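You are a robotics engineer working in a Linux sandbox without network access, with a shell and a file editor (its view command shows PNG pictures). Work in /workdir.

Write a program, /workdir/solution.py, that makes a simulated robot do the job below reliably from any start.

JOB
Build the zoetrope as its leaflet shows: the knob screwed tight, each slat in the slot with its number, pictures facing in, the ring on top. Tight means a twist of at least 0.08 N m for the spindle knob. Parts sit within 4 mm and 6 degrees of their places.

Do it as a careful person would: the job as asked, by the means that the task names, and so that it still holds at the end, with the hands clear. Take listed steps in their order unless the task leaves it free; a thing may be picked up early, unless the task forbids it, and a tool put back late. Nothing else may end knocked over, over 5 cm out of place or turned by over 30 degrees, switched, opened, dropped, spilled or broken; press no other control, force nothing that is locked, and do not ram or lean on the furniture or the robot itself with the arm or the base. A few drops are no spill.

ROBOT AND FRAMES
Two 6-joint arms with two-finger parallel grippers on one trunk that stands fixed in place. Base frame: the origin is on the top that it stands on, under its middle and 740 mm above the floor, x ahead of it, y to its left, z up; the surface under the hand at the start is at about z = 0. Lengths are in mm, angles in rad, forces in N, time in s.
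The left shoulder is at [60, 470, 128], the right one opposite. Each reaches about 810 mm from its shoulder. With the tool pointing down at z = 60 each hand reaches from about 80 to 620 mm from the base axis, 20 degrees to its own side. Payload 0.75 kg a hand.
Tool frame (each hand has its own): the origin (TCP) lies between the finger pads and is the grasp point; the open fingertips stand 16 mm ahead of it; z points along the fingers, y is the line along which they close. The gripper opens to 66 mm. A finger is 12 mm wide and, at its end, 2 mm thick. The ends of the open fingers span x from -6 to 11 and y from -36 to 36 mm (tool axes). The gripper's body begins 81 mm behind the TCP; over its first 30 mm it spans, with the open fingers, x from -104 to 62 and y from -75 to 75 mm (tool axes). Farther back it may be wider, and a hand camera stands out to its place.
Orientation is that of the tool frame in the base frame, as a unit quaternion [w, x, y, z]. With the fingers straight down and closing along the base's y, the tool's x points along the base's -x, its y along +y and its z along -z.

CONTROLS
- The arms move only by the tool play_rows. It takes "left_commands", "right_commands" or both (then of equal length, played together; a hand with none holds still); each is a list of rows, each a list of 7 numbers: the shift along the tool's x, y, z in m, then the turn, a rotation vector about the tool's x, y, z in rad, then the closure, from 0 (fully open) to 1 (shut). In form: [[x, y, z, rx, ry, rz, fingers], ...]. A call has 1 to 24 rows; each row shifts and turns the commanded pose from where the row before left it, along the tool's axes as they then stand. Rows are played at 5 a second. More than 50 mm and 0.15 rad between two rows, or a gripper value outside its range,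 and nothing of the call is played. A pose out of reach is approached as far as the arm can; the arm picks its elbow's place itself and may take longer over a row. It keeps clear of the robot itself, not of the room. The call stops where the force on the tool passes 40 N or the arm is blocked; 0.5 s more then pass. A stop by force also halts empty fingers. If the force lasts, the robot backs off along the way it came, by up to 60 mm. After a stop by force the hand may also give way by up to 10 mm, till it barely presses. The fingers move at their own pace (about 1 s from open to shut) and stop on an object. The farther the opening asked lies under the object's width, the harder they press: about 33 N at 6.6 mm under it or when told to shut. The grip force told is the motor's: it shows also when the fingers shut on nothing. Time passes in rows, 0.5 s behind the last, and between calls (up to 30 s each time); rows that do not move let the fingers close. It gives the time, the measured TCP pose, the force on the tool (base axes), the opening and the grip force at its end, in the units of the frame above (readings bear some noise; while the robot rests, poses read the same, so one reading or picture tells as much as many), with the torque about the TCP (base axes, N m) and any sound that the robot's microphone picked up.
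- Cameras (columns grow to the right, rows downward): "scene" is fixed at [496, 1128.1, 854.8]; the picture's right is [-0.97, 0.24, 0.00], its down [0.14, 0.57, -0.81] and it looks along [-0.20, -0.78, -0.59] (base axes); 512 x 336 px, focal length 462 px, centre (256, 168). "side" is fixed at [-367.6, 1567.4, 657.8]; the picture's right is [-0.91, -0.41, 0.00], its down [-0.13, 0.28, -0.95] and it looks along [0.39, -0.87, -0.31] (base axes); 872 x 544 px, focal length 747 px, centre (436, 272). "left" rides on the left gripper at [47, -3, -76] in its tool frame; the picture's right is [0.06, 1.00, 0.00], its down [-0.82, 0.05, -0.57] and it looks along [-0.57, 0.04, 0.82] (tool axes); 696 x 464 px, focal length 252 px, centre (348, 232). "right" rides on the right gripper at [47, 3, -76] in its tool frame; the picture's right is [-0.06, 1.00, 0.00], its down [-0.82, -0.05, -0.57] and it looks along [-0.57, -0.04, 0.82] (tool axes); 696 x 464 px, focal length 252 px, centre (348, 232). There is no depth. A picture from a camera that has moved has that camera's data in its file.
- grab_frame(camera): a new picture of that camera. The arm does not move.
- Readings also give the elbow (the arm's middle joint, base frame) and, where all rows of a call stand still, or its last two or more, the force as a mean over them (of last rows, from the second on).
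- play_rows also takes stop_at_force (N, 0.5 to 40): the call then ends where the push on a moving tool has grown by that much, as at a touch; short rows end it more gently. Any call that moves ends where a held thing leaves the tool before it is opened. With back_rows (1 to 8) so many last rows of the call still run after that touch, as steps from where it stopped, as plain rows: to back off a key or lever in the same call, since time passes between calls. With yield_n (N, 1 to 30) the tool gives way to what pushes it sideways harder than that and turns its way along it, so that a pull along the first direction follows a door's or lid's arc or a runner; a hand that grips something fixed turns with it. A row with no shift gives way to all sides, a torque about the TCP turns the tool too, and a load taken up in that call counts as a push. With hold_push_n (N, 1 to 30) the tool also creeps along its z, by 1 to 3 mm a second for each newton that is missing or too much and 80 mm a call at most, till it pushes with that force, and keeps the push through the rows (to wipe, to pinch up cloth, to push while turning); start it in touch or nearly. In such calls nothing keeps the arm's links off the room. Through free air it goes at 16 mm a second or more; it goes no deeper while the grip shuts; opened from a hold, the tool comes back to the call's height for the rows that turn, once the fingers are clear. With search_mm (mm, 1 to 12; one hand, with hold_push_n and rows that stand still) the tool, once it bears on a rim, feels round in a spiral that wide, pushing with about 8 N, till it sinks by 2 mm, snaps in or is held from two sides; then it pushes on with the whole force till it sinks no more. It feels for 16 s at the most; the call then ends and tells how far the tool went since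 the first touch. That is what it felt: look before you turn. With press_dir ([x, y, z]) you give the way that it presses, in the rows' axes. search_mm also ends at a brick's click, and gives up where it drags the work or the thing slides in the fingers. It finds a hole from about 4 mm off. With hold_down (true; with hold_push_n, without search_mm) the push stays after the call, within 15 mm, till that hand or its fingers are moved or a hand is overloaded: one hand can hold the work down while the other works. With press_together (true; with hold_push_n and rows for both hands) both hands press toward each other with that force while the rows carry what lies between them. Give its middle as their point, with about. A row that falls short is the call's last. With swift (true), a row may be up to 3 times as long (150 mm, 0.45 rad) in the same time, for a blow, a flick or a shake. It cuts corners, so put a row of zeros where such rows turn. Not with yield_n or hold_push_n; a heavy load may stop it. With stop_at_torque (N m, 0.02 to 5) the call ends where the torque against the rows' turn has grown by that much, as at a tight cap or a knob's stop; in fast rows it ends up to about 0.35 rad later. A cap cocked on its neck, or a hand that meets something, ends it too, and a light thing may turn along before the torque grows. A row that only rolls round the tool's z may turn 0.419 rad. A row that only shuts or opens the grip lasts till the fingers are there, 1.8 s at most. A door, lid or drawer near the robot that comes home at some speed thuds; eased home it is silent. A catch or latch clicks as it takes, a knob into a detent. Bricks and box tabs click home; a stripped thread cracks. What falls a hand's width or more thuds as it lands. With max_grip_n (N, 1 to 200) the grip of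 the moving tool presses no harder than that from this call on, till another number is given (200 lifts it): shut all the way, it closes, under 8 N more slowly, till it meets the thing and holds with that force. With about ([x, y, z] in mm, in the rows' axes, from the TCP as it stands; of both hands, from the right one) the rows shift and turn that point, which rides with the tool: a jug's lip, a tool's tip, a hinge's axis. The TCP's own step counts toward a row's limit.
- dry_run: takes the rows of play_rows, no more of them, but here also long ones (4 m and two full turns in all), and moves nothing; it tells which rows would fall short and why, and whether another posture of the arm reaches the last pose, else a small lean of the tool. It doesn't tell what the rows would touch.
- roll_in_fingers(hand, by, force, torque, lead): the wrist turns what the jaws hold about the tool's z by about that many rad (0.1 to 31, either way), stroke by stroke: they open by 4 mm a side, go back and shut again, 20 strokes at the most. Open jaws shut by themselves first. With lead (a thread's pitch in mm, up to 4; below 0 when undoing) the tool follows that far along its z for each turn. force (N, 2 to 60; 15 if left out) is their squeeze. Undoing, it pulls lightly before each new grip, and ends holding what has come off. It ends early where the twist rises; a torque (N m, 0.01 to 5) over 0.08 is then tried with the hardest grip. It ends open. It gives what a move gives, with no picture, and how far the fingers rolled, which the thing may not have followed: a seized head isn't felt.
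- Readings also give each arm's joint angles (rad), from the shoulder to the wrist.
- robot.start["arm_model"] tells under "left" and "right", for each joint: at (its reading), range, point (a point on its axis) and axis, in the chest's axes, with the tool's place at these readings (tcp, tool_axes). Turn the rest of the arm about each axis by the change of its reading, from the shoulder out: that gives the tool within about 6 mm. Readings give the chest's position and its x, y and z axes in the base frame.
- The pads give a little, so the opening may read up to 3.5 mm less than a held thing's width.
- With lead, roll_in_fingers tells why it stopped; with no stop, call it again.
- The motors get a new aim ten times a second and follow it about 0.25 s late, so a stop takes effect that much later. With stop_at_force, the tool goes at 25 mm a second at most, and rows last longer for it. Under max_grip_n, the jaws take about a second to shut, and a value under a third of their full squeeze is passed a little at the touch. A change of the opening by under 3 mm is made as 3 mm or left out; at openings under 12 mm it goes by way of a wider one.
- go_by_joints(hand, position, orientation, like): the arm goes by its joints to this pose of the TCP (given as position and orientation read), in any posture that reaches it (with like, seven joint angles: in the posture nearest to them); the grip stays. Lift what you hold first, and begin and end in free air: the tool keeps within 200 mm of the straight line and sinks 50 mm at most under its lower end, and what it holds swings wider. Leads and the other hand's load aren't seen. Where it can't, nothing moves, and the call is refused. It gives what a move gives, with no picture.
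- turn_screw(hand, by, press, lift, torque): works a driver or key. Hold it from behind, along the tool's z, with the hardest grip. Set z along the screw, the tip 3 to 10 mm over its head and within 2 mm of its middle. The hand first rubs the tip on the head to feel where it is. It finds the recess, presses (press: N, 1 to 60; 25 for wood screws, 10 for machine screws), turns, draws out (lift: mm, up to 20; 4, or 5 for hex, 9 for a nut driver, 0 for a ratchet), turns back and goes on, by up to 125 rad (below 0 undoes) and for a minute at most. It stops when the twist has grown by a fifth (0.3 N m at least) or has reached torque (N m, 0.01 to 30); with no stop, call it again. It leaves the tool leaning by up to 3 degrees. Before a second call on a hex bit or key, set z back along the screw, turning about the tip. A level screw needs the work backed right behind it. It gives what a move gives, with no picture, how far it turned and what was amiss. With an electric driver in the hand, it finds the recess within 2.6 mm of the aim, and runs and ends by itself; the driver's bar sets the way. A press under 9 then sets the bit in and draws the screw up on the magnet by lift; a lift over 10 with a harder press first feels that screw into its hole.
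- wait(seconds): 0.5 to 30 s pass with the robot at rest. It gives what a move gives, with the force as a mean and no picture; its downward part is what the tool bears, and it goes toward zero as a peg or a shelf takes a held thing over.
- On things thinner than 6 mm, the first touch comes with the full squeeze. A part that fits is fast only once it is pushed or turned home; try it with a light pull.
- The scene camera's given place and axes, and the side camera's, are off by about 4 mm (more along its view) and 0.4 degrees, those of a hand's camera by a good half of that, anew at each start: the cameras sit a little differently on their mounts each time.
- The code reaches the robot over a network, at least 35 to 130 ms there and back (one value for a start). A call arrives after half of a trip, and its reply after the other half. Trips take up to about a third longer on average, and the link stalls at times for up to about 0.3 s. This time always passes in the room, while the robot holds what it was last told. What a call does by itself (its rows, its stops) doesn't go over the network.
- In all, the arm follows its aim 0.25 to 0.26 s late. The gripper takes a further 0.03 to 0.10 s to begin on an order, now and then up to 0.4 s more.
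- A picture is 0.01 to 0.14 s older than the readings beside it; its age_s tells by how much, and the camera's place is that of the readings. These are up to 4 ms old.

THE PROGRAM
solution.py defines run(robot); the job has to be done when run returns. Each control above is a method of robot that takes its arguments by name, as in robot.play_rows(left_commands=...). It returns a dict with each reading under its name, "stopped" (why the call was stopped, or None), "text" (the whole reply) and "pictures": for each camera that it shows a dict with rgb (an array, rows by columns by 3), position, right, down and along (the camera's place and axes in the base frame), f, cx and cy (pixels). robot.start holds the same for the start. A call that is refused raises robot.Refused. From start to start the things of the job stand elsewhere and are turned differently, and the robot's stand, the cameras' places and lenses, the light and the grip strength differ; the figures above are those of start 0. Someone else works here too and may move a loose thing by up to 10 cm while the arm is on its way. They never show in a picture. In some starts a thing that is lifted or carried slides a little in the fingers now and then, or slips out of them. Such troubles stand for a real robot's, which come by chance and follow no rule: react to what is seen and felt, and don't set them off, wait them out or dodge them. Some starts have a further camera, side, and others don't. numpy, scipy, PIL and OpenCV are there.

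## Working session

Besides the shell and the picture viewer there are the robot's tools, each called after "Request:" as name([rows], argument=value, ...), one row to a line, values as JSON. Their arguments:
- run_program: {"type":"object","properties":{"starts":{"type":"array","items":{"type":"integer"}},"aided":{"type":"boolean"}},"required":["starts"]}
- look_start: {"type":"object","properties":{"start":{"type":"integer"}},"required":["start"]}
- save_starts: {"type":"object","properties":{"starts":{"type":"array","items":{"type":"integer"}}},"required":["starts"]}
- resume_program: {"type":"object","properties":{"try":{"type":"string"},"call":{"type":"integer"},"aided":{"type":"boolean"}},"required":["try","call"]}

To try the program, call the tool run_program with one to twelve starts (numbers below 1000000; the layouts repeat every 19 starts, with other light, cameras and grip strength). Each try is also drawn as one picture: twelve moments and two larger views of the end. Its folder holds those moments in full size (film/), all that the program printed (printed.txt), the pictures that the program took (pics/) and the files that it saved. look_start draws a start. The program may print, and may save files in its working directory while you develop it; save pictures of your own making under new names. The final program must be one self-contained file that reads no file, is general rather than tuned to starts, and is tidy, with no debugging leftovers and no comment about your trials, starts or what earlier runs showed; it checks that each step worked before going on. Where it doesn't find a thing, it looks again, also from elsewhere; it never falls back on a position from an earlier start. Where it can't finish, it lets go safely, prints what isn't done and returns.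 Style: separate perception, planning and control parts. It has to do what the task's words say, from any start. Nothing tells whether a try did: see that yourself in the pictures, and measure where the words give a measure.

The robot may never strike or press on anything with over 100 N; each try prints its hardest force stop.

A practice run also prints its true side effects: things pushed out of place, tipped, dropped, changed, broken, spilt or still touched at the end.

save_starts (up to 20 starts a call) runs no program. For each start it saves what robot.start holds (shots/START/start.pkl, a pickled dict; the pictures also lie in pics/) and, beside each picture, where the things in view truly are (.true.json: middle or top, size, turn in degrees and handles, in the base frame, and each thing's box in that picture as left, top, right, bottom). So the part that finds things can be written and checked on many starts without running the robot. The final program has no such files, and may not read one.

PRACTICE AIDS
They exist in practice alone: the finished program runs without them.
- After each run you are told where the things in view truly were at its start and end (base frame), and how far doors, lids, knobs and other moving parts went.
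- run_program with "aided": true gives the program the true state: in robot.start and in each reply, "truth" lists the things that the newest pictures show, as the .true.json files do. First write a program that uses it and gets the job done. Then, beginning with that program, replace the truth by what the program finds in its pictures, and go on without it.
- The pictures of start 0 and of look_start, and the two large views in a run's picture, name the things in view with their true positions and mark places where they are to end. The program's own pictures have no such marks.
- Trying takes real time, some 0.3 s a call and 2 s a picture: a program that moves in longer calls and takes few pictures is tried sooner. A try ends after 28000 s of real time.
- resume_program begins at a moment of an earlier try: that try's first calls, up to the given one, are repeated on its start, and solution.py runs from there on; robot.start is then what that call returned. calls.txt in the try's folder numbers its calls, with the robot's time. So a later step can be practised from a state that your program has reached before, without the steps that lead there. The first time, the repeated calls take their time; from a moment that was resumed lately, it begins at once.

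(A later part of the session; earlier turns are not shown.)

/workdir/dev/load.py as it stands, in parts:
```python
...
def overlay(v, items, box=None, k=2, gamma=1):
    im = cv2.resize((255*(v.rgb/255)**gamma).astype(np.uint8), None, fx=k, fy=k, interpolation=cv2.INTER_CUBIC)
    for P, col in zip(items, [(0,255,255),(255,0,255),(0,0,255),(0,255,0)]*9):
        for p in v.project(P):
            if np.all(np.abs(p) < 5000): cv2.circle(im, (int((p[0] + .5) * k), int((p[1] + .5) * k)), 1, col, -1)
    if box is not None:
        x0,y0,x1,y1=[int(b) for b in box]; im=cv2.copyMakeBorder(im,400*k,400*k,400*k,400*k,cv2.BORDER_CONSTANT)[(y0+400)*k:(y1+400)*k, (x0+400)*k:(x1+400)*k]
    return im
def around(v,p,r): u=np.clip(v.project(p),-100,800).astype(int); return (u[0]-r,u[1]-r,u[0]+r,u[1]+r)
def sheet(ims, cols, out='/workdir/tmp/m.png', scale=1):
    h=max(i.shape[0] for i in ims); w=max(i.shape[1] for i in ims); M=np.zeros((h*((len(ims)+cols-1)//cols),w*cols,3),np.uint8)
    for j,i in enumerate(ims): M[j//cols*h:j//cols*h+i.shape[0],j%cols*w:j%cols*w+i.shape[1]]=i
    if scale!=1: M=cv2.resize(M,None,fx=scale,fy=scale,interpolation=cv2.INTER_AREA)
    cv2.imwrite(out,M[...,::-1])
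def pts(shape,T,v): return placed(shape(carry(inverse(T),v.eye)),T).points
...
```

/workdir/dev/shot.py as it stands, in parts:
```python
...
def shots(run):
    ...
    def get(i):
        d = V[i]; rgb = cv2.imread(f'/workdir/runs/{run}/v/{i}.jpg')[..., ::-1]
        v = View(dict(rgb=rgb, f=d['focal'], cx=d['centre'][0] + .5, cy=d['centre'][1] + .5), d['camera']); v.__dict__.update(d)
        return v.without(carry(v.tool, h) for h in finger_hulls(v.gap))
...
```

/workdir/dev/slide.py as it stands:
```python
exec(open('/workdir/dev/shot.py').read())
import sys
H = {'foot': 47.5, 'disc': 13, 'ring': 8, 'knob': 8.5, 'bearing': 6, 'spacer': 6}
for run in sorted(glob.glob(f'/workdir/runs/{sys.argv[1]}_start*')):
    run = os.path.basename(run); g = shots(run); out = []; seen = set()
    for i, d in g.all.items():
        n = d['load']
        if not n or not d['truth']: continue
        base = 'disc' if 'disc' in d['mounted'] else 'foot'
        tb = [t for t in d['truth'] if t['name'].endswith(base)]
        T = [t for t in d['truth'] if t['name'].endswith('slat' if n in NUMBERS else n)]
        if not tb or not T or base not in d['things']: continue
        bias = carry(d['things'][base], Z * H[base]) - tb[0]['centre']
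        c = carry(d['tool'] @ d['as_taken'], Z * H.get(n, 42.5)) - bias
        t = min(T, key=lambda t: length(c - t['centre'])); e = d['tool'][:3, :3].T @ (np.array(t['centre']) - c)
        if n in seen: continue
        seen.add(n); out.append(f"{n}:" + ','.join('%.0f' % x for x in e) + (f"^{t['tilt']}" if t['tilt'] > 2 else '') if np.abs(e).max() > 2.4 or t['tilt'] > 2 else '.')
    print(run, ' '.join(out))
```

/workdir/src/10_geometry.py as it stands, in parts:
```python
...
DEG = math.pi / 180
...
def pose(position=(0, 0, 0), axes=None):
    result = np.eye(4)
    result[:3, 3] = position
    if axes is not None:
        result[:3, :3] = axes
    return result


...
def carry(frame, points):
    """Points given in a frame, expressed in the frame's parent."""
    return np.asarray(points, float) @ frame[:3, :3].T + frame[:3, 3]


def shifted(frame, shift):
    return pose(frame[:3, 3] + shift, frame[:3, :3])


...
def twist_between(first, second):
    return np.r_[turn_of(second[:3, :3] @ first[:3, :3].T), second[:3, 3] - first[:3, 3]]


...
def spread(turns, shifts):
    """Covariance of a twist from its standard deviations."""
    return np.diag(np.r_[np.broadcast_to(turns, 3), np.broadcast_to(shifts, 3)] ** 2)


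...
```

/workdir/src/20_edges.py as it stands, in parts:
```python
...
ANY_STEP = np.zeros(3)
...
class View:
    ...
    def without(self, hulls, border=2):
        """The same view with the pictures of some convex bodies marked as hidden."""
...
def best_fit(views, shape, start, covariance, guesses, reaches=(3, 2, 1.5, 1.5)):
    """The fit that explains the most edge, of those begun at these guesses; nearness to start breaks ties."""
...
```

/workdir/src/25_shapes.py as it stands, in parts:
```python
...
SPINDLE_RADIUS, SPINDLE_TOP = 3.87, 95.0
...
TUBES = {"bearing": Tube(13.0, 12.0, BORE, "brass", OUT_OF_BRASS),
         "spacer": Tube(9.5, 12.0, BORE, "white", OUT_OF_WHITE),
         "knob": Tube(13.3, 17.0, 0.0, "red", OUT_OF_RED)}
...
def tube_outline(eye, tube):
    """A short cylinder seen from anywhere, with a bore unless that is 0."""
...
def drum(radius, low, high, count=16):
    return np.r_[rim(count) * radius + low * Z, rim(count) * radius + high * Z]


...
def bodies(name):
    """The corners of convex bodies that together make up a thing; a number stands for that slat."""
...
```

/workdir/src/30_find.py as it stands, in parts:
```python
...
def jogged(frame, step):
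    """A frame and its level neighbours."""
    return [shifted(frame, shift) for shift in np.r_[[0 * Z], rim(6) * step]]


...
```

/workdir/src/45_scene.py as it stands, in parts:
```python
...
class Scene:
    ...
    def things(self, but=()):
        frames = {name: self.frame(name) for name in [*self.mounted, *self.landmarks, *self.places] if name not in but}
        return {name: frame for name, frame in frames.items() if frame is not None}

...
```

View /workdir/tmp/m.png

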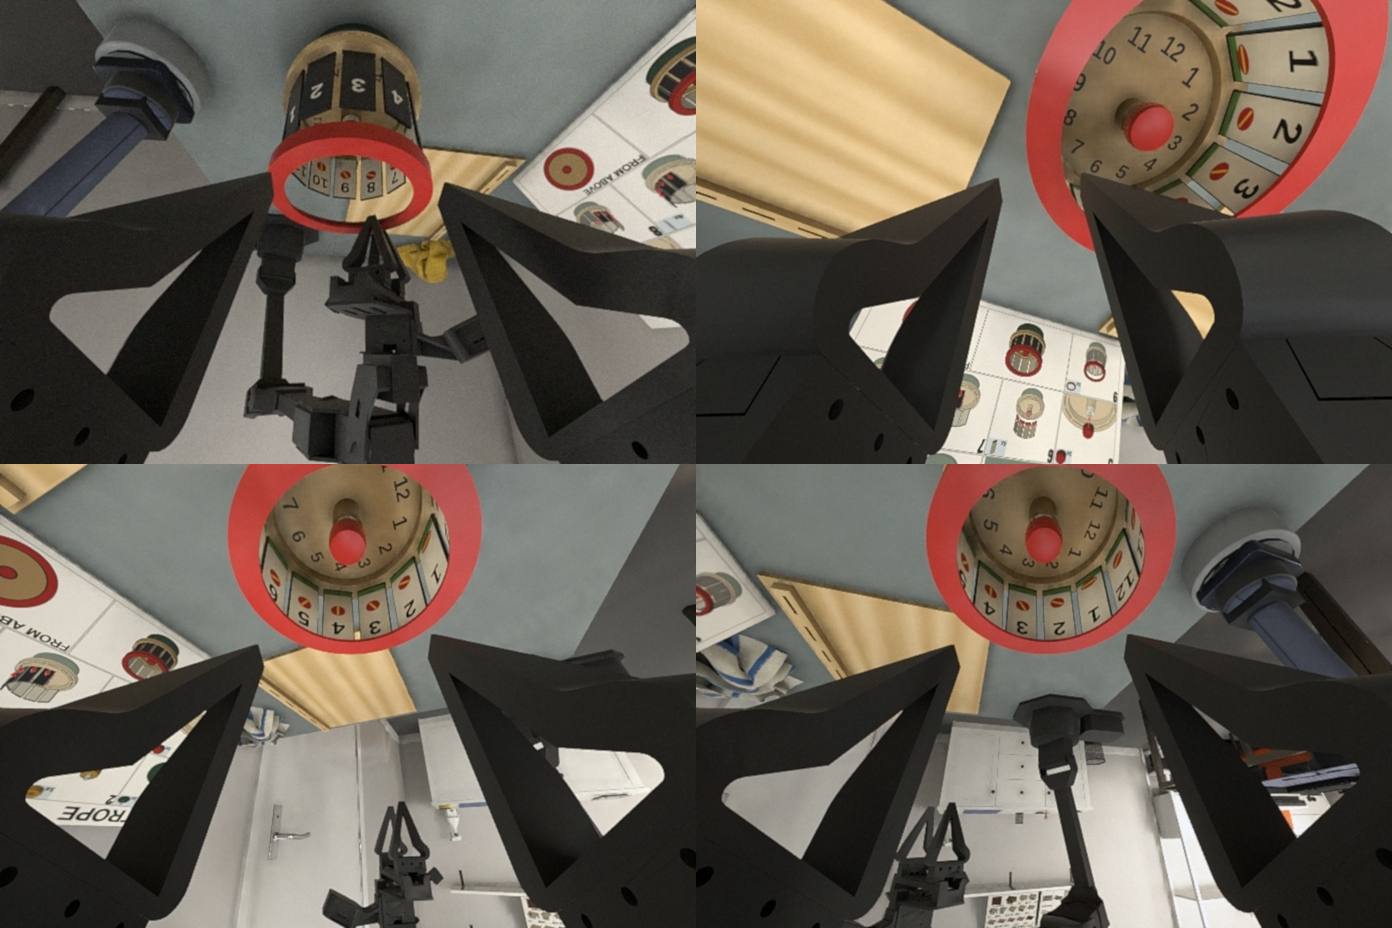

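```bash
cd /workdir && python - <<'E'
exec(open('dev/shot.py').read())
for s in (43,46,49,50,52,55,56):
    g=shots(f'023_start{s}')
    ids=[i for i,d in g.all.items() if d['load']=='ring' or 'ring' in d['mounted'] or (12 in d['mounted'])]
    print('==',s)
    for i in ids[1:7]:
        d=g.all[i]; T=d['truth'] or []
        out=[]
        for t in T:
            if any(k in t['name'] for k in ('ring','disc','foot')) and 'bearing' not in t['name']: out.append((t['name'][-12:],t['centre'],t['tilt']))
        print(i,d['side'][0],d['load'],out, 'est disc',d['things']['disc'][:3,3])
E
grep -E "^(69[3-9]|70[01]) " runs/023_start55/moves.txt | cut -c1-230
```

```text
== 43
95 r None [('oetrope foot', [231.0, 23.0, 47.0], 0), ('slotted disc', [231.0, 23.0, 61.0], 0)] est disc [236.56  21.84  48.51]
96 l None [('oetrope foot', [231.0, 23.0, 47.0], 0), ('slotted disc', [231.0, 23.0, 61.0], 0)] est disc [236.56  21.84  48.51]
97 r ring [('oetrope foot', [231.0, 23.0, 47.0], 0), ('slotted disc', [231.0, 23.0, 61.0], 0)] est disc [236.6   21.68  48.57]
98 r None [('oetrope foot', [231.0, 23.0, 47.0], 0), ('slotted disc', [231.0, 23.0, 61.0], 0)] est disc [236.6   21.68  48.57]
== 46
100 r None [('oetrope foot', [228.0, 3.0, 47.0], 0), ('slotted disc', [228.0, 3.0, 61.0], 0)] est disc [235.26   3.54  48.49]
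101 l None [('oetrope foot', [228.0, 3.0, 47.0], 0), ('slotted disc', [228.0, 3.0, 61.0], 0)] est disc [235.26   3.54  48.49]
102 r ring [('oetrope foot', [228.0, 3.0, 47.0], 0), ('slotted disc', [228.0, 3.0, 61.0], 0)] est disc [235.24   3.48  48.48]
103 r None [('oetrope foot', [228.0, 3.0, 47.0], 0), ('slotted disc', [228.0, 3.0, 61.0], 0)] est disc [235.24   3.48  48.48]
== 49
98 r None [('oetrope foot', [239.0, 0.0, 47.0], 0), ('slotted disc', [239.0, 0.0, 61.0], 0)] est disc [237.24   1.05  48.19]
99 l None [('oetrope foot', [239.0, 0.0, 47.0], 0), ('slotted disc', [239.0, 0.0, 61.0], 0)] est disc [237.24   1.05  48.19]
100 r ring [('oetrope foot', [239.0, 0.0, 47.0], 0), ('slotted disc', [239.0, 0.0, 61.0], 0)] est disc [237.23   1.01  48.21]
101 r None [('oetrope foot', [239.0, 0.0, 47.0], 0), ('slotted disc', [239.0, 0.0, 61.0], 0)] est disc [237.23   1.01  48.21]
== 50
98 r None [('oetrope foot', [230.0, 16.0, 47.0], 0), ('slotted disc', [230.0, 16.0, 61.0], 0)] est disc [231.54  16.46  48.36]
99 l None [('oetrope foot', [230.0, 16.0, 47.0], 0), ('slotted disc', [230.0, 16.0, 61.0], 0)] est disc [231.54  16.46  48.36]
100 r ring [('oetrope foot', [230.0, 16.0, 47.0], 0), ('slotted disc', [230.0, 16.0, 61.0], 0)] est disc [231.56  16.53  48.35]
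101 r None [('oetrope foot', [230.0, 16.0, 47.0], 0), ('slotted disc', [230.0, 16.0, 61.0], 0)] est disc [231.56  16.53  48.35]
== 52
102 r None [('oetrope foot', [239.0, 4.0, 47.0], 0), ('slotted disc', [239.0, 4.0, 61.0], 0)] est disc [236.93   4.17  48.07]
103 l None [('oetrope foot', [239.0, 4.0, 47.0], 0), ('slotted disc', [239.0, 4.0, 61.0], 0)] est disc [236.93   4.17  48.07]
104 r ring [('oetrope foot', [239.0, 4.0, 47.0], 0), ('slotted disc', [239.0, 4.0, 61.0], 0)] est disc [236.94   4.21  48.06]
105 r None [('oetrope foot', [239.0, 4.0, 47.0], 0), ('slotted disc', [239.0, 4.0, 61.0], 0)] est disc [236.94   4.21  48.06]
== 55
115 r None [('oetrope foot', [232.0, -3.0, 47.0], 0), ('slotted disc', [232.0, -2.0, 61.0], 0)] est disc [231.44  -3.13  48.74]
116 l None [('oetrope foot', [232.0, -3.0, 47.0], 0), ('slotted disc', [232.0, -2.0, 61.0], 0)] est disc [231.44  -3.13  48.74]
117 r ring [('oetrope foot', [232.0, -3.0, 47.0], 0), ('slotted disc', [232.0, -2.0, 61.0], 0)] est disc [231.58  -3.17  48.75]
118 r None [('oetrope foot', [232.0, -3.0, 47.0], 0), ('slotted disc', [231.0, -3.0, 61.0], 0)] est disc [231.58  -3.17  48.75]
119 r None [('oetrope foot', [232.0, -3.0, 47.0], 0), ('slotted disc', [231.0, -3.0, 61.0], 0)] est disc [231.58  -3.17  48.75]
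120 r None [('oetrope foot', [232.0, -3.0, 47.0], 0), ('slotted disc', [231.0, -3.0, 61.0], 0)] est disc [231.58  -3.17  48.75]
== 56
96 r None [('oetrope foot', [228.0, -4.0, 47.0], 0), ('slotted disc', [228.0, -4.0, 61.0], 0)] est disc [230.42   1.03  48.44]
97 l None [('oetrope foot', [228.0, -4.0, 47.0], 0), ('slotted disc', [228.0, -4.0, 61.0], 0)] est disc [230.42   1.03  48.44]
98 r ring [('oetrope foot', [228.0, -4.0, 47.0], 0), ('slotted disc', [228.0, -4.0, 61.0], 0)] est disc [230.53   1.09  48.43]
99 r None [('oetrope foot', [228.0, -4.0, 47.0], 0), ('slotted disc', [228.0, -4.0, 61.0], 0)] est disc [230.53   1.09  48.43]
693 r 2 [267.1 -60.2 161.2] F [0.2 0.7 2.3] M [-0.3, 0.01, 0.01] gap 15.6 sum [ 2.2 -0.8 23.3] [-0.1  0.3  0. ] j [1.098, 0.354, 0.0, 1.309, 0.014, 1.477, 0.567] 
694 r 1 [267.1 -59.7 156.1] F [ 6.3 11.9 -0.1] M [-0.21, 0.17, 0.0] gap 15.6 sum [ 0.  -2.2 -8.1] [-1.1 -2.   0.2] j [1.098, 0.351, 0.0, 1.332, 0.012, 1.449, 0.572] 
695 r 1 [266.  -61.9 157.4] F [ 6.5 11.1  1. ] M [-0.24, 0.16, -0.03] gap 15.6 sum [ 1.  -0.4 -1.5] [-0.3 -0.4  0.3] j [1.098, 0.335, 0.0, 1.353, 0.012, 1.433, 0.579] 
696 r 6 [268.  -60.8 143.9] F [-1.6 -2.6  5.4] M [0.27, 0.02, -0.01] gap 15.6 sum [-1.6  0.6 30.4] [ 2.1  3.2 -0. ] j [1.096, 0.361, 0.0, 1.356, 0.01, 1.422, 0.581] 
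697 r 1 [268.2 -60.5 143.6] F [0.6 0.4 1. ] M [-0.08, 0.06, 0.03] gap 15.6 sum [-0.8  0.7 -9.9] [-0.9 -1.4 -0. ] j [1.096, 0.363, 0.0, 1.356, 0.01, 1.421, 0.581] 
698 r 2 [268.2 -60.3 143.6] F [2.4 5.1 1.1] M [-0.23, 0.08, 0.01] gap 31.5 sum [0. 0. 0.] [0. 0. 0.] j [1.096, 0.363, 0.0, 1.356, 0.01, 1.419, 0.581] 
699 r 7 [267.4 -59.8 189.6] F [ 0.4  1.4 -4.5] M [0.27, -0.05, 0.0] gap 31.5 sum [ -0.2   1.4 -55.1] [-0.8 -1.2 -0.1] j [1.098, 0.347, 0.0, 1.223, 0.012, 1.562, 0.583] 
701 r 2 [267.5 -59.6 191.7] F [3.7 7.6 0.3] M [-0.19, 0.16, -0.01] gap 66.1 sum [0. 0. 0.] [0. 0. 0.] j [1.098, 0.346, 0.0, 1.222, 0.012, 1.564, 0.583] 
```

```bash
cd /workdir && python dev/slide.py 023; python dev/slide.py 022; grep -c "lower" runs/023_start*/out.txt | head -20; python - <<'E'
exec(open('dev/shot.py').read())
g=shots('023_start55'); print(sorted({t['name'] for d in g.all.values() for t in d['truth'] or []}))
E
grep -B3 -A3 "d\[.*\] m[0-9]* est" runs/023_start51/out.txt | grep -n "foot" | cut -c1-200 | head -30
```

```text
023_start40 . .
023_start41 . . . . . . . . . 7:-0,-0,3 8:-2,1,1 . . 11:-1,-1,5
023_start43 . . . 1:-3,-0,0 . . . . . . . . . . . ring:-0,2,128
023_start45 . .
023_start46 . . . . 2:-3,0,-0 . . . . . 8:-6,0,2 9:-4,-1,0 10:-1,1,2 . 12:-5,-1,1 ring:2,1,131
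023_start49 . . . . . . . 5:-4,-1,1 . . 8:-1,0,3 9:-4,0,1 . . . ring:-2,2,128
023_start50 . . . . . . . . . . . . . . . ring:-1,-0,133
023_start51 . .
023_start52 . . . . . . . . . . 8:-3,-0,1 . . . . ring:-0,0,129
023_start53 . .
023_start55 . . . . . . . . . . . . 10:-1,1,3 11:0,1,4 . ring:-0,-1,130
023_start56 bearing:-3,0,-1 . . 1:-1,-0,6 2:1,0,3 3:-0,0,5 . . . . . 9:-1,0,3 . 11:-6,0,2 . ring:-0,3,129
022_start0 . . . . . 3:-1,1,3 . . . . 8:2,-1,3 . . .
022_start1 . . . 1:1,-0,3 2:-3,1,6 . . . . . 8:4,0,1 9:-3,-0,1 . . .
022_start10 . . . . . . . . . . . . . . .
022_start16 . . . . 2:-4,1,1 . . . . 7:-3,-0,2 . 9:-5,-0,1 . . .
022_start4 . . . . 2:-2,1,4 . . . . . . . . 11:0,0,4 . ring:-0,-2,129
022_start5 
runs/023_start40/out.txt:2
runs/023_start41/out.txt:60
runs/023_start43/out.txt:42
runs/023_start45/out.txt:2
runs/023_start46/out.txt:47
runs/023_start49/out.txt:43
runs/023_start50/out.txt:42
runs/023_start51/out.txt:2
runs/023_start52/out.txt:47
runs/023_start53/out.txt:2
runs/023_start55/out.txt:49
runs/023_start56/out.txt:44
['brass bearing', 'picture slat', 'slotted disc', 'top ring', 'white spacer', 'zoetrope foot']
8:  13    18   sight v1 foot -> True fit(0.95,154) d[-0.2  0.1  0.1 -5.7 -4.8  0. ] m1 est [306.7  89.6  47.5] ^0.0>0 true [307.0, 90.0, 47.0] ^0>-74.0
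9:  13    18   sight v2 foot -> True fit(0.93,150) d[ 0.   0.1 -0.4 -2.9 -0.5 -0.8] m2 est [306.1  89.6  47.5] ^0.0>-0 true [307.0, 90.0, 47.0] ^0>-74.0
10:  13    18   sight v3 foot -> True fit(0.93,152) d[ 0.1  0.1 -0.1 -1.   0.1 -0.6] m1 est [306.1  89.   47.5] ^0.0>-0 true [307.0, 90.0, 47.0] ^0>-74.0
11:  13    18   sight v4 foot -> False fit(0.00,0) d[0. 0. 0. 0. 0. 0.]
12:  13    18   sight v5 foot -> False fit(1.00,7) d[ 0.1  0.  -0.1 -0.5  1.1 -0.5]
13:  13    18   sight v6 foot -> False fit(0.97,37) d[ 0.1 -0.  -0.1 -8.1 -2.6 -0.5]
18:  19    30   study L foot
19:  21    32    sight v10 foot -> True fit(0.93,154) d[-0.   0.1 -0.2  0.1  0.9 -0. ] m2 est [307.1  89.7  47.5] ^0.0>-0 true [307.0, 90.0, 47.0] ^0>-74.0
20:  23    35    sight v11 foot -> True fit(0.85,116) d[ 0.  -0.1 -0.  -0.1  0.1 -0.2] m1 est [307.1  89.8  47.5] ^0.0>-0 true [307.0, 90.0, 47.0] ^0>-74.0
21:  25    38    sight v12 foot -> True fit(0.87,131) d[ 0.  -0.  -0.   0.3  0.1  0. ] m1 est [307.3  90.   47.5] ^0.0>-0 true [307.0, 90.0, 47.0] ^0>-74.0
28:  38    56   sight v13 foot -> True fit(0.91,146) d[ 0.2 -0.   0.1 -0.5  3.3 -0.3] m2 est [305.3  90.   47.5] ^0.0>-0 true [307.0, 90.0, 47.0] ^0>-74.0
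29:  38    56   sight v14 foot -> True fit(0.97,157) d[-0.1 -0.  -0.  -0.1  0.3 -0.8] m1 est [305.5  90.5  47.5] ^0.0>-0 true [307.0, 90.0, 47.0] ^0>-74.0
30:  38    56   sight v15 foot -> True fit(1.00,84) d[-0.1  0.1 -0.  -1.1  0.8 -1.3] m2 est [305.7  91.2  47.5] ^0.0>-0 true [307.0, 90.0, 47.0] ^0>-74.0
31:  38    56   sight v16 foot -> False fit(0.00,0) d[0. 0. 0. 0. 0. 0.]
32:  38    56   sight v17 foot -> True fit(0.98,119) d[-0.  -0.   0.  -0.6 -0.2 -0.2] m1 est [305.4  91.3  47.5] ^0.0>-0 true [307.0, 90.0, 47.0] ^0>-74.0
33:  38    56   sight v18 foot -> False fit(1.00,24) d[ 0.   0.   0.1 -0.8  0.4  0.3]
34:  38    56   study R foot
35:  40    63    sight v19 foot -> True fit(0.93,150) d[ 0.1 -0.1  0.1 -1.1 -0.5  0.4] m2 est [305.3  91.3  47.5] ^0.0>0 true [307.0, 90.0, 47.0] ^0>-74.0
36:  42    65    sight v20 foot -> True fit(0.94,132) d[ 0.  -0.  -0.   0.2 -0.2 -0.1] m1 est [305.3  91.3  47.5] ^0.0>0 true [307.0, 90.0, 47.0] ^0>-74.0
37:  44    67    sight v21 foot -> True fit(0.87,122) d[-0.  -0.  -0.   0.1 -0.5 -0.2] m1 est [305.3  91.2  47.5] ^0.0>0 true [307.0, 90.0, 47.0] ^0>-74.0
43:  63   104  bring_foot_near 
44:  63   104   choose_grip foot -> (L,[ 1.8 -3.  70. ]^180.0>120,29.74) tool [307.1  88.2  70. ]^0.0>-60
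45:  66   112   sight v30 foot -> True fit(0.88,127) d[-0.   0.   0.   0.1 -0.3 -0.4] m5 est [305.2  91.4  47.5] ^0.0>0 true [307.0, 90.0, 47.0] ^0>-74.0
46:  66   112   refit v30 foot -> True fit(0.88,127) d[-0.   0.   0.   0.1 -0.3 -0.4] est [305.2  91.4  47.5] ^0.0>0 true [307.0, 90.0, 47.0] ^0>-74.0
48:  80   129   study L foot
49:  83   132    sight v31 foot -> True fit(0.92,151) d[ 0.   0.   0.  -0.2  0.1  0. ] m1 est [235.4  49.3  47.5] ^0.0>0 true [237.0, 48.0, 47.0] ^0>-73.0
50:  85   134    sight v32 foot -> True fit(0.88,117) d[-0.  -0.   0.  -0.  -0.3  0.1] m0 est [235.3  49.2  47.5] ^0.0>0 true [237.0, 48.0, 47.0] ^0>-73.0
58:  97   154    sight v34 foot -> True fit(0.96,108) d[ 0.   0.  -0.  -0.2  0.1 -0.1] m1 est [235.2  49.3  47.5] ^0.0>0 true [237.0, 48.0, 47.0] ^0>-73.0
61: 104   164    sight v35 foot -> True fit(0.99,125) d[ 0.   0.   0.  -0.2 -0.  -0.1] m1 est [235.1  49.2  47.5] ^0.0>0 true [237.0, 48.0, 47.0] ^0>-73.0
64: 104   164  bring_foot_near 
```

```bash
cd /workdir && cat runs/023_start*/out.txt runs/022_start*/out.txt | grep offset_from_seat | python -c "
import sys,re,collections,numpy as np
D=collections.defaultdict(list)
for l in sys.stdin:
    m=re.search(r'offset_from_seat v\d+ (\w+) -> (None|\[.*?\]) fit\(([\d.]+),(\d+)\) d\[(.*?)\]',l)
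    n=m[1] if not m[1].isdigit() else 'slat'
    D[n].append((m[2]=='None',float(m[3]),int(m[4]),*map(float,m[5].split())))
np.set_printoptions(precision=2,suppress=True,linewidth=200)
for n,v in D.items():
    v=np.array(v); ok=v[v[:,0]==0]; print(n,len(v),'none',int(v[:,0].sum()),'share pct',np.percentile(ok[:,1],[0,5,50]),'count',np.percentile(ok[:,2],[0,5,50]),'mean',ok[:,3:].mean(0),'max',np.abs(ok[:,3:]).max(0), 'big',(np.linalg.norm(ok[:,6:],axis=1)>3.5).sum())
"
for s in 41 43 46 49 50 52 55 56; do echo $s $(awk '/insert_slat/{if(n!="")printf "%s:%d ",n,c; n=$4; c=0} /check_load/{c++} /lay_ring/{printf "%s:%d ",n,c; n=""; exit} END{if(n!="")printf "%s:%d",n,c}' runs/023_start$s/out.txt); done
grep -h "lower\|feel_round\|slip_on" runs/023_start{41,43,46,49,50,52,55,56}/out.txt | grep -A7 "slip_on disc" | cut -c1-100 | grep -v spacer | head -70
```

```text
bearing 20 none 0 share pct [0.43 0.46 0.58] count [32.   32.95 41.  ] mean [ 0.04  0.18  0.    0.05 -0.37 -0.63] max [0.4 0.7 0.  1.3 0.9 4.3] big 3
spacer 13 none 0 share pct [0.86 0.87 0.91] count [68.  68.6 70. ] mean [-0.25  0.03  0.    0.02 -0.05  0.05] max [0.5 0.5 0.  0.6 0.7 0.7] big 0
knob 13 none 0 share pct [0.65 0.68 0.76] count [33.  34.2 39. ] mean [ 0.29 -0.1   0.   -0.05 -0.34 -1.18] max [0.4 0.4 0.  0.4 0.9 2.4] big 0
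slat 163 none 2 share pct [0.44 0.62 0.92] count [26. 33. 52.] mean [-0.14  0.15 -0.    0.05  0.04 -0.06] max [5.5 3.3 4.4 1.3 1.2 5.7] big 10
ring 10 none 0 share pct [0.78 0.78 0.95] count [ 99.  100.8 110.5] mean [ 0.01  0.13  0.   -1.78  0.19  0.17] max [0.3 0.6 0.  4.2 3.  0.5] big 4
41 1:1 2:1 3:1 4:1 5:1 6:1 7:1 8:1 9:2 10:2 11:10 insert_slat:0 11:10 insert_slat:0 11:0 Trouble('the:0
43 1:1 2:1 3:1 4:1 5:1 6:1 7:1 8:1 9:1 10:1 11:1 12:1
46 1:1 2:1 3:1 4:1 5:1 6:2 7:1 8:1 9:1 10:2 11:1 12:3
49 1:1 2:1 3:1 4:1 5:1 6:1 7:1 8:1 9:1 10:2 11:1 12:1
50 1:1 2:1 3:1 4:1 5:1 6:1 7:1 8:1 9:1 10:1 11:1 12:1
52 1:1 2:1 3:1 4:1 5:1 6:1 7:1 8:1 9:2 10:1 11:1 12:1
55 1:2 2:1 3:1 4:1 5:1 6:1 7:1 8:1 9:2 10:1 11:1 12:1
56 1:1 2:1 3:1 4:1 5:1 6:1 7:1 8:1 9:1 10:1 11:1 12:1
 123   186  slip_on disc
 140   211   lower 14.8 went 13.8 [-0.2 -0.5 86. ] gap 23.2
 165   251   lower 16.1 went 15.1 [-0.1  0.5 86.1] gap 17.6
 190   295     lower 12.6 went 8.0 [  96.8 -344.1    9.6] gap 26.8
 212   327   lower 12.7 went 8.9 [ 0.4  0.3 91.8] gap 26.5
 215   333   lower -6.0 went 0.0 [ 3.8  0.4 90.7] gap 26.3
 216   334   lower 4.0 went -0.0 [ 3.9  0.3 90.7] gap 26.3
--
 107   189  slip_on disc
 127   221   lower 15.7 went 12.7 [ 0.3 -0.4 88. ] gap 22.4
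 154   262   lower 15.0 went 10.3 [ 0.2  0.2 89.8] gap 17.6
 183   308   lower 11.1 went 6.9 [ 0.   0.4 92.2] gap 25.2
 186   314   lower -6.0 went -0.1 [ 0.1  0.  91.1] gap 25.2
 187   315   lower 4.0 went 0.1 [-0.1  0.2 91. ] gap 25.2
 258   447   lower 13.4 went 12.5 [-66.4 -17.   56.4] gap 2.0
--
 106   170  slip_on disc
 125   199   lower 16.4 went 10.5 [ 0.2  0.9 91. ] gap 21.7
 133   205   lower 17.2 went 13.9 [ 0.   1.  88.3] gap 21.7
 159   243   lower 17.2 went 11.5 [ 0.3  0.3 90.8] gap 16.8
 160   261   feel_round L 3 -> None [ 0.5  1.5 74. ]
 195   313   lower 13.3 went 9.4 [-0.2 -0.4 92. ] gap 25.2
 198   319   lower -6.0 went 0.1 [ 0.  -0.5 90.8] gap 25.2
--
 120   184  slip_on disc
 136   210   lower 15.9 went 12.7 [ 0.2 -0.1 88.3] gap 21.8
 160   248   lower 15.5 went 12.9 [-0.4 -0.1 87.7] gap 16.8
 189   302   lower 12.0 went 8.4 [-0.3 -0.4 91.6] gap 25.1
 192   308   lower -6.0 went -0.0 [ 2.3  0.4 90.3] gap 25.1
 193   308   lower 4.0 went 0.1 [ 2.3  0.4 90.2] gap 25.1
 269   438   lower 14.3 went 10.9 [-68.8   4.6  58.9] gap 1.7
--
 116   177  slip_on disc
 139   208   lower 15.1 went 11.7 [-0.3  0.6 88.4] gap 21.8
 164   248   lower 14.7 went 14.8 [-0.3  0.4 85. ] gap 17.1
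 194   295   lower 11.7 went 8.1 [ 0.2  0.  91.6] gap 26.7
 197   301   lower -6.0 went -0.0 [-0.3  0.7 90.4] gap 26.7
 198   302   lower 4.0 went 0.1 [-0.3  0.7 90.3] gap 26.7
 294   466   lower 13.9 went 11.1 [-66.7 -19.   58.3] gap 1.8
--
 130   225  slip_on disc
 150   256   lower 15.7 went 8.8 [ 0.3  1.  92. ] gap 21.8
 157   262   lower 17.6 went 8.4 [ 0.7 -0.2 94.2] gap 21.8
 165   269   lower 15.2 went 9.8 [ 0.7  0.7 90.4] gap 21.8
 187   306     lower 12.2 went 7.9 [ 96.2 280.6   9.5] gap 17.8
 207   334   lower 15.4 went 12.9 [ 0.2  0.6 87.6] gap 17.5
 235   383   lower 13.8 went 10.0 [ 0.4  0.2 91.8] gap 25.1
--
 137   214  slip_on disc
 162   247   lower 14.7 went 5.8 [ 0.5 -0.7 93.9] gap 21.7
 172   254   lower 16.6 went 8.5 [-0.3 -0.4 93.2] gap 21.7
 180   261   lower 15.6 went 7.7 [ 0.3  0.1 93. ] gap 21.7
 191   269   lower 17.6 went 12.2 [ 0.1  0.3 90.5] gap 21.7
 198   274   lower 17.9 went 13.2 [-0.5  0.6 89.8] gap 21.7
 225   313   lower 14.8 went 9.6 [-0.2  0.5 90.3] gap 16.7
--
 112   191  slip_on disc
 130   217   lower 15.7 went 10.2 [ 0.   0.8 90.5] gap 21.7
 137   223   lower 17.3 went 12.9 [-0.3  0.7 89.5] gap 21.7
 164   261   lower 14.4 went 12.2 [-0.6  0.8 87.3] gap 17.8
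 192   311     lower 14.2 went 9.7 [  99.4 -307.1    9.8] gap 26.2
 211   338   lower 12.2 went 7.1 [ 0.1  0.6 93.1] gap 25.5
 214   345   lower -6.0 went 0.2 [-0.1 -0.2 91.7] gap 25.2
```

```bash
cd /workdir && for d in runs/023_start* runs/022_start*; do awk -v r=$(basename $d) '/check_seat/{if(n>1)printf "%s\n%s",r,buf; buf="";n=0} /offset_from_seat/ && !/ring ->/ || /offset_from_seat.*bearing/{n++; buf=buf $0 "\n"} END{if(n>1)printf "%s\n%s",r,buf}' $d/out.txt; done | sed 's/offset_from_seat//; s/-> \[[^]]*\]//; s/  */ /g' | cut -c1-170
```

```text
023_start41
 329 520 v65 2 -> None fit(0.36,19) d[-2.9 -1. -0.3 -0.5 0.4 -1.6] est [178.7 -27.4 93.3] ^3.0>-151 true [176.0, -30.0, 95.0] ^3>119.0
 332 524 v66 2 fit(0.83,44) d[ 0.9 3.2 -2.8 -0.7 -0.5 -2.7] est [181.8 -31.4 92.7] ^3.3>-154 true [176.0, -30.0, 95.0] ^3>119.0
023_start43
 452 779 v80 8 fit(0.98,62) d[ 0.2 0.3 -0.7 0.8 -0.5 3.6] est [189.7 -28.1 99. ] ^0.7>-135 true [183.0, -25.0, 95.0] ^0>135.0
 455 785 v81 8 fit(1.00,53) d[-1.4 0.4 -1.5 0.7 1. -1.3] est [189.8 -25.4 94.1] ^1.4>-136 true [183.0, -25.0, 95.0] ^0>135.0
023_start43
 512 877 v87 10 fit(0.98,62) d[ 0.8 0.7 1. 0.8 -0.6 3.8] est [189.4 -27.3 99.4] ^1.1>-135 true [182.0, -24.0, 95.0] ^0>134.0
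 515 883 v88 10 fit(1.00,53) d[-1.1 0.3 -1.2 0.5 0.7 -1.2] est [188.8 -24.6 94.3] ^1.2>-137 true [182.0, -24.0, 95.0] ^0>134.0
023_start45
 103 165 v35 bearing fit(0.59,43) d[ 0.3 0.3 0. 1.3 -0.5 -3.8] est [280.2 -1.5 38.2] ^0.4>0 true [280.0, -2.0, 42.0] ^0>142.0
 106 168 v36 bearing fit(0.61,54) d[ 0.2 0.7 -0. -0. -0.6 0. ] est [279. -1.7 42. ] ^0.7>-0 true [280.0, -2.0, 42.0] ^0>142.0
023_start46
 103 166 v35 bearing fit(0.55,41) d[ 0.4 0.2 0. 0.2 -0.8 -4.3] est [235.1 -1. 37.7] ^0.4>0 true [228.0, 0.0, 42.0] ^0>-127.0
 106 170 v36 bearing fit(0.58,52) d[ 0. 0.3 0. -0.8 -0.6 -0.1] est [234.1 -0.8 41.9] ^0.3>0 true [228.0, 0.0, 42.0] ^0>-127.0
023_start49
 357 579 v71 4 fit(0.76,48) d[-3.7 -1.5 -0.3 -1.3 0.9 3.3] est [175.8 -29. 98.6] ^4.0>-150 true [182.0, -33.0, 94.0] ^3>120.0
 360 584 v72 4 fit(0.68,36) d[ 1.5 3.3 -1.9 -0.5 -0.5 1. ] est [180.2 -34.6 96.2] ^3.6>-152 true [182.0, -33.0, 94.0] ^3>120.0
023_start50
 389 621 v71 4 fit(0.87,55) d[ 0.3 -1.3 -0.1 -0.3 0.7 4. ] est [181.1 -30.8 99.1] ^1.7>-136 true [180.0, -32.0, 95.0] ^1>134.0
 392 626 v72 4 fit(0.77,41) d[ 0.4 -0.8 -0.5 0.3 -0.1 -0.1] est [182.1 -32. 95.1] ^1.1>-136 true [180.0, -32.0, 95.0] ^1>134.0
023_start50
 477 764 v81 7 fit(0.86,54) d[ 1.4 -0.4 -0.1 0. -0. -3.5] est [180.6 -31.1 91.7] ^1.6>-137 true [179.0, -31.0, 95.0] ^1>133.0
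 480 769 v82 7 fit(0.70,37) d[ 0.6 -0.8 -0.2 0.1 -0.1 -0.3] est [180.3 -30.5 94.9] ^1.2>-137 true [179.0, -31.0, 95.0] ^1>133.0
023_start52
 127 221 v36 bearing fit(0.54,39) d[-0.1 0.3 0. 1. 0.2 -3.4] est [236.6 1.9 38.6] ^0.3>-0 true [238.0, 2.0, 42.0] ^0>-144.0
 130 225 v37 bearing fit(0.58,52) d[ 0.2 -0.1 0. 0.6 -0.2 -0.7] est [236.3 1.8 41.3] ^0.2>-0 true [238.0, 2.0, 42.0] ^0>-144.0
023_start52
 336 550 v66 1 -> None fit(0.40,21) d[-2. -1.9 -2.2 -0.5 0.5 0.9] est [177.2 -29.4 96. ] ^2.7>-151 true [180.0, -33.0, 95.0] ^3>121.0
 339 555 v67 1 fit(0.98,52) d[ 0.7 -2.3 -1.2 0.6 0.3 -0.9] est [178. -31.9 94.3] ^2.4>-150 true [180.0, -33.0, 95.0] ^3>121.0
022_start0
 281 436 v60 1 fit(0.74,39) d[ 1.4 3.1 -2. 0.1 -0.4 -5.7] est [189.8 -30.3 90. ] ^3.4>-137 true [183.0, -31.0, 95.0] ^3>134.0
 284 442 v61 1 fit(1.00,53) d[-3. 2.2 -1.4 0. 1.2 -1.6] est [188.9 -25.8 94. ] ^3.8>-137 true [183.0, -31.0, 95.0] ^3>134.0
022_start0
 477 750 v83 8 fit(0.74,39) d[ 0.5 2.7 -1.5 -0.1 -0. -3.7] est [189.1 -30.4 91.8] ^2.9>-136 true [184.0, -32.0, 95.0] ^3>135.0
 480 756 v84 8 fit(1.00,53) d[-2.6 2.4 -1.1 0.3 1. -1.2] est [189.1 -27.1 94.1] ^3.5>-136 true [184.0, -32.0, 95.0] ^3>135.0
022_start0
 566 890 v93 11 fit(0.49,26) d[-1.5 0.3 -4.4 -1.3 -0.1 -5.3] est [188.7 -31.3 90.2] ^1.4>-136 true [182.0, -31.0, 95.0] ^2>133.0
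 569 897 v94 11 fit(0.98,52) d[-2. 1.7 -1.1 0.4 0.8 -0.9] est [187.5 -26.2 94.7] ^2.8>-138 true [182.0, -31.0, 95.0] ^2>133.0
022_start1
 450 698 v79 7 fit(0.90,57) d[ 1.9 -0.9 0.3 0.6 -0. -3.8] est [176.6 -34.1 91.3] ^2.1>-150 true [179.0, -31.0, 95.0] ^2>120.0
 453 703 v80 7 fit(0.64,34) d[ 0.2 -1.4 0.1 0.5 0.1 0.3] est [176.4 -32.9 95.7] ^1.5>-150 true [179.0, -31.0, 95.0] ^2>120.0
022_start4
 300 446 v59 1 fit(0.98,62) d[ 1.8 -0.6 0.5 0.7 -0.7 4.7] est [169.4 -40.3 100.2] ^1.9>-148 true [172.0, -40.0, 95.0] ^1>122.0
 303 451 v60 1 fit(1.00,53) d[ 0.2 -1. -1. 0.2 0.3 -0.6] est [168.6 -38. 95.1] ^1.0>-150 true [172.0, -40.0, 95.0] ^1>122.0
022_start4
 545 852 v84 9 fit(0.95,60) d[ 2. 1.2 -0.4 -0.1 -0.3 4.6] est [169.2 -39.7 100.4] ^2.8>-150 true [172.0, -39.0, 95.0] ^0>121.0
 548 856 v85 9 fit(0.81,43) d[-0.3 -0.4 0.6 0.5 0.3 -0.3] est [168.6 -37.6 95.6] ^0.1>-149 true [172.0, -39.0, 95.0] ^0>121.0
```

```bash
cd /workdir && python - <<'E'
exec(open('dev/shot.py').read())
ims=[]
for run,ids in (('023_start45',(35,36)),('023_start46',(35,36)),('023_start52',(36,37))):
    g=shots(run)
    for i in ids:
        v=g(i); F=v.things['bearing']; sh=lambda e:tube_outline(e,TUBES['bearing'])
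        ims.append(overlay(v,[pts(sh,F,v)],around(v,F[:3,3],50),k=4))
sheet(ims,3)
E
```

```text
(no output)
```

View /workdir/tmp/m.png

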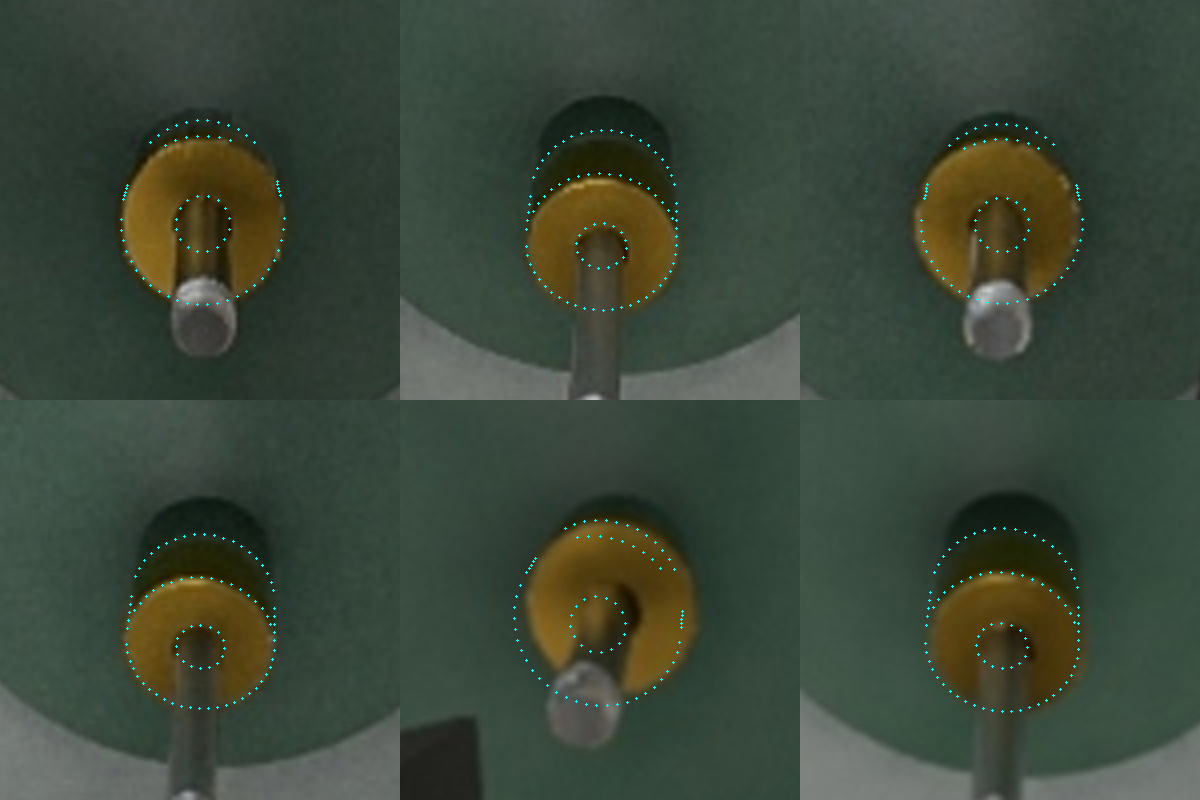

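```bash
cd /workdir && cat > tmp/a.py <<'E'
exec(open('dev/shot.py').read())
import re
TUBES['knob']=TUBES['knob']._replace(radius=13.1,height=16.3)
res={}
for run in sorted(glob.glob('runs/023_start*'))+sorted(glob.glob('runs/022_start*')):
    txt=open(run+'/out.txt').read(); 
    if not os.path.exists(run+'/shots.pkl'): continue
    g=shots(os.path.basename(run))
    for i,n in re.findall(r'offset_from_seat v(\d+) (bearing|spacer|knob|ring)',txt):
        v=g(int(i)); F=v.things[n]
        if n=='ring':
            fr=best_fit([v],ring_outline,F,spread(3*DEG,(2,2,5)),[F],(5,3,2,1.5))
            K=v.things['knob']; vv=v.without([carry(fr.pose,b) for b in bodies('ring')],1)
            fk=best_fit([vv],lambda e:tube_outline(e,TUBES['knob']),K,spread(0.3*DEG,(2,2,0.5)),jogged(K,2),(5,3,2,1.5))
            print(run,i,'ring',twist_between(F,fr.pose)[3:],'knob %.2f %d'%(fk.share,fk.count),twist_between(K,fk.pose)[3:]); continue
        sp=[carry(pose(F[:3,3]*(1,1,0)),drum(SPINDLE_RADIUS+0.5,F[2,3]+TUBES[n].height,SPINDLE_TOP,8))] if n!='knob' else []
        for name,tube,vv in (('old',TUBES[n],v),('mask',TUBES[n],v.without(sp,2)),('any',TUBES[n]._replace(contrast=ANY_STEP),v.without(sp,2))):
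            f=best_fit([vv],lambda e:tube_outline(e,tube),F,spread(1*DEG,(1.5,1.5,3)),[shifted(F,r*Z) for r in (0,4,8)],(5,3,2,1.5))
            res.setdefault((n,name),[]).append([f.share,f.count,*twist_between(F,f.pose)[3:]])
for k,v in res.items():
    v=np.array(v); print(k,len(v),'share',np.percentile(v[:,0],[0,50]),'count',np.percentile(v[:,1],[0,50]),'mean',v[:,2:].mean(0),'max',np.abs(v[:,2:]).max(0))
E
python tmp/a.py
```

```text
runs/023_start43 98 ring [-0.82  1.95 -0.1 ] knob 0.65 34 [-0.6  -1.16 -0.05]
runs/023_start46 103 ring [0.75 0.38 0.19] knob 0.65 35 [-0.26 -0.4  -0.07]
runs/023_start49 101 ring [0.65 0.49 0.09] knob 0.69 37 [-0.44 -0.44 -0.01]
runs/023_start50 101 ring [-0.62 -1.77  0.19] knob 0.74 39 [-0.59 -1.01 -0.02]
runs/023_start52 105 ring [-0.91  0.11  0.01] knob 0.65 34 [-0.75 -0.45 -0.  ]
runs/023_start55 118 ring [-2.95  0.   -0.8 ] knob 0.63 34 [-0.66 -1.45 -0.03]
runs/023_start55 119 ring [-3.65 -0.27 -0.29] knob 0.56 30 [-0.73 -1.51 -0.1 ]
runs/023_start55 120 ring [-3.68 -0.59  0.39] knob 0.66 35 [ 0.04 -1.19 -0.05]
runs/023_start55 121 ring [-3.46 -0.16 -0.33] knob 0.56 30 [-1.28 -0.98 -0.08]
runs/023_start56 99 ring [-0.8   2.93 -1.  ] knob 0.74 40 [-0.19 -1.58 -0.05]
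('bearing', 'old') 20 share [0.38 0.57] count [27. 42.] mean [ 0.2  -0.04 -0.54] max [1.87 1.85 5.69]
('bearing', 'mask') 20 share [0.45 0.69] count [25. 33.] mean [ 0.11 -0.13 -0.43] max [1.54 2.11 5.83]
('bearing', 'any') 20 share [0.65 0.77] count [32. 39.] mean [ 0.62  0.02 -0.97] max [2.2  2.16 2.9 ]
('spacer', 'old') 13 share [0.87 0.91] count [69. 70.] mean [-0.05  0.07 -0.01] max [0.7  1.18 0.71]
('spacer', 'mask') 13 share [0.95 1.  ] count [59. 61.] mean [-0.04  0.04 -0.12] max [0.7  1.16 0.85]
('spacer', 'any') 13 share [0.95 1.  ] count [58. 61.] mean [-0.03  0.03 -0.16] max [0.69 1.14 0.87]
('knob', 'old') 13 share [0.67 0.78] count [34. 39.] mean [-0.4  -1.15  1.47] max [2.69 2.48 3.07]
('knob', 'mask') 13 share [0.67 0.78] count [34. 39.] mean [-0.4  -1.15  1.47] max [2.69 2.48 3.07]
('knob', 'any') 13 share [0.65 0.76] count [33. 39.] mean [-0.44 -1.26  1.67] max [2.71 2.73 3.38]
```

```bash
cd /workdir && cat > tmp/a.py <<'E'
exec(open('dev/shot.py').read())
import re
TUBES['knob']=TUBES['knob']._replace(radius=13.1,height=16.3)
ims=[]
for run in ('023_start43','023_start46','023_start50'):
    txt=open('runs/'+run+'/out.txt').read(); g=shots(run)
    for pat in (r'recognise v(\d+) knob -> True',r'refit v(\d+) knob',r'offset_from_seat v(\d+) knob',r'offset_from_seat v(\d+) 1 '):
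        i=int(re.findall(pat,txt)[0]); v=g(i); F=v.things.get('knob')
        sh=lambda e:tube_outline(e,TUBES['knob'])
        if F is None: F=g(i+1).things['knob']
        ims.append(overlay(v,[pts(sh,F,v)],around(v,carry(F,8*Z),44),k=4))
sheet(ims,4)
E
python tmp/a.py
```

```text
(no output)
```

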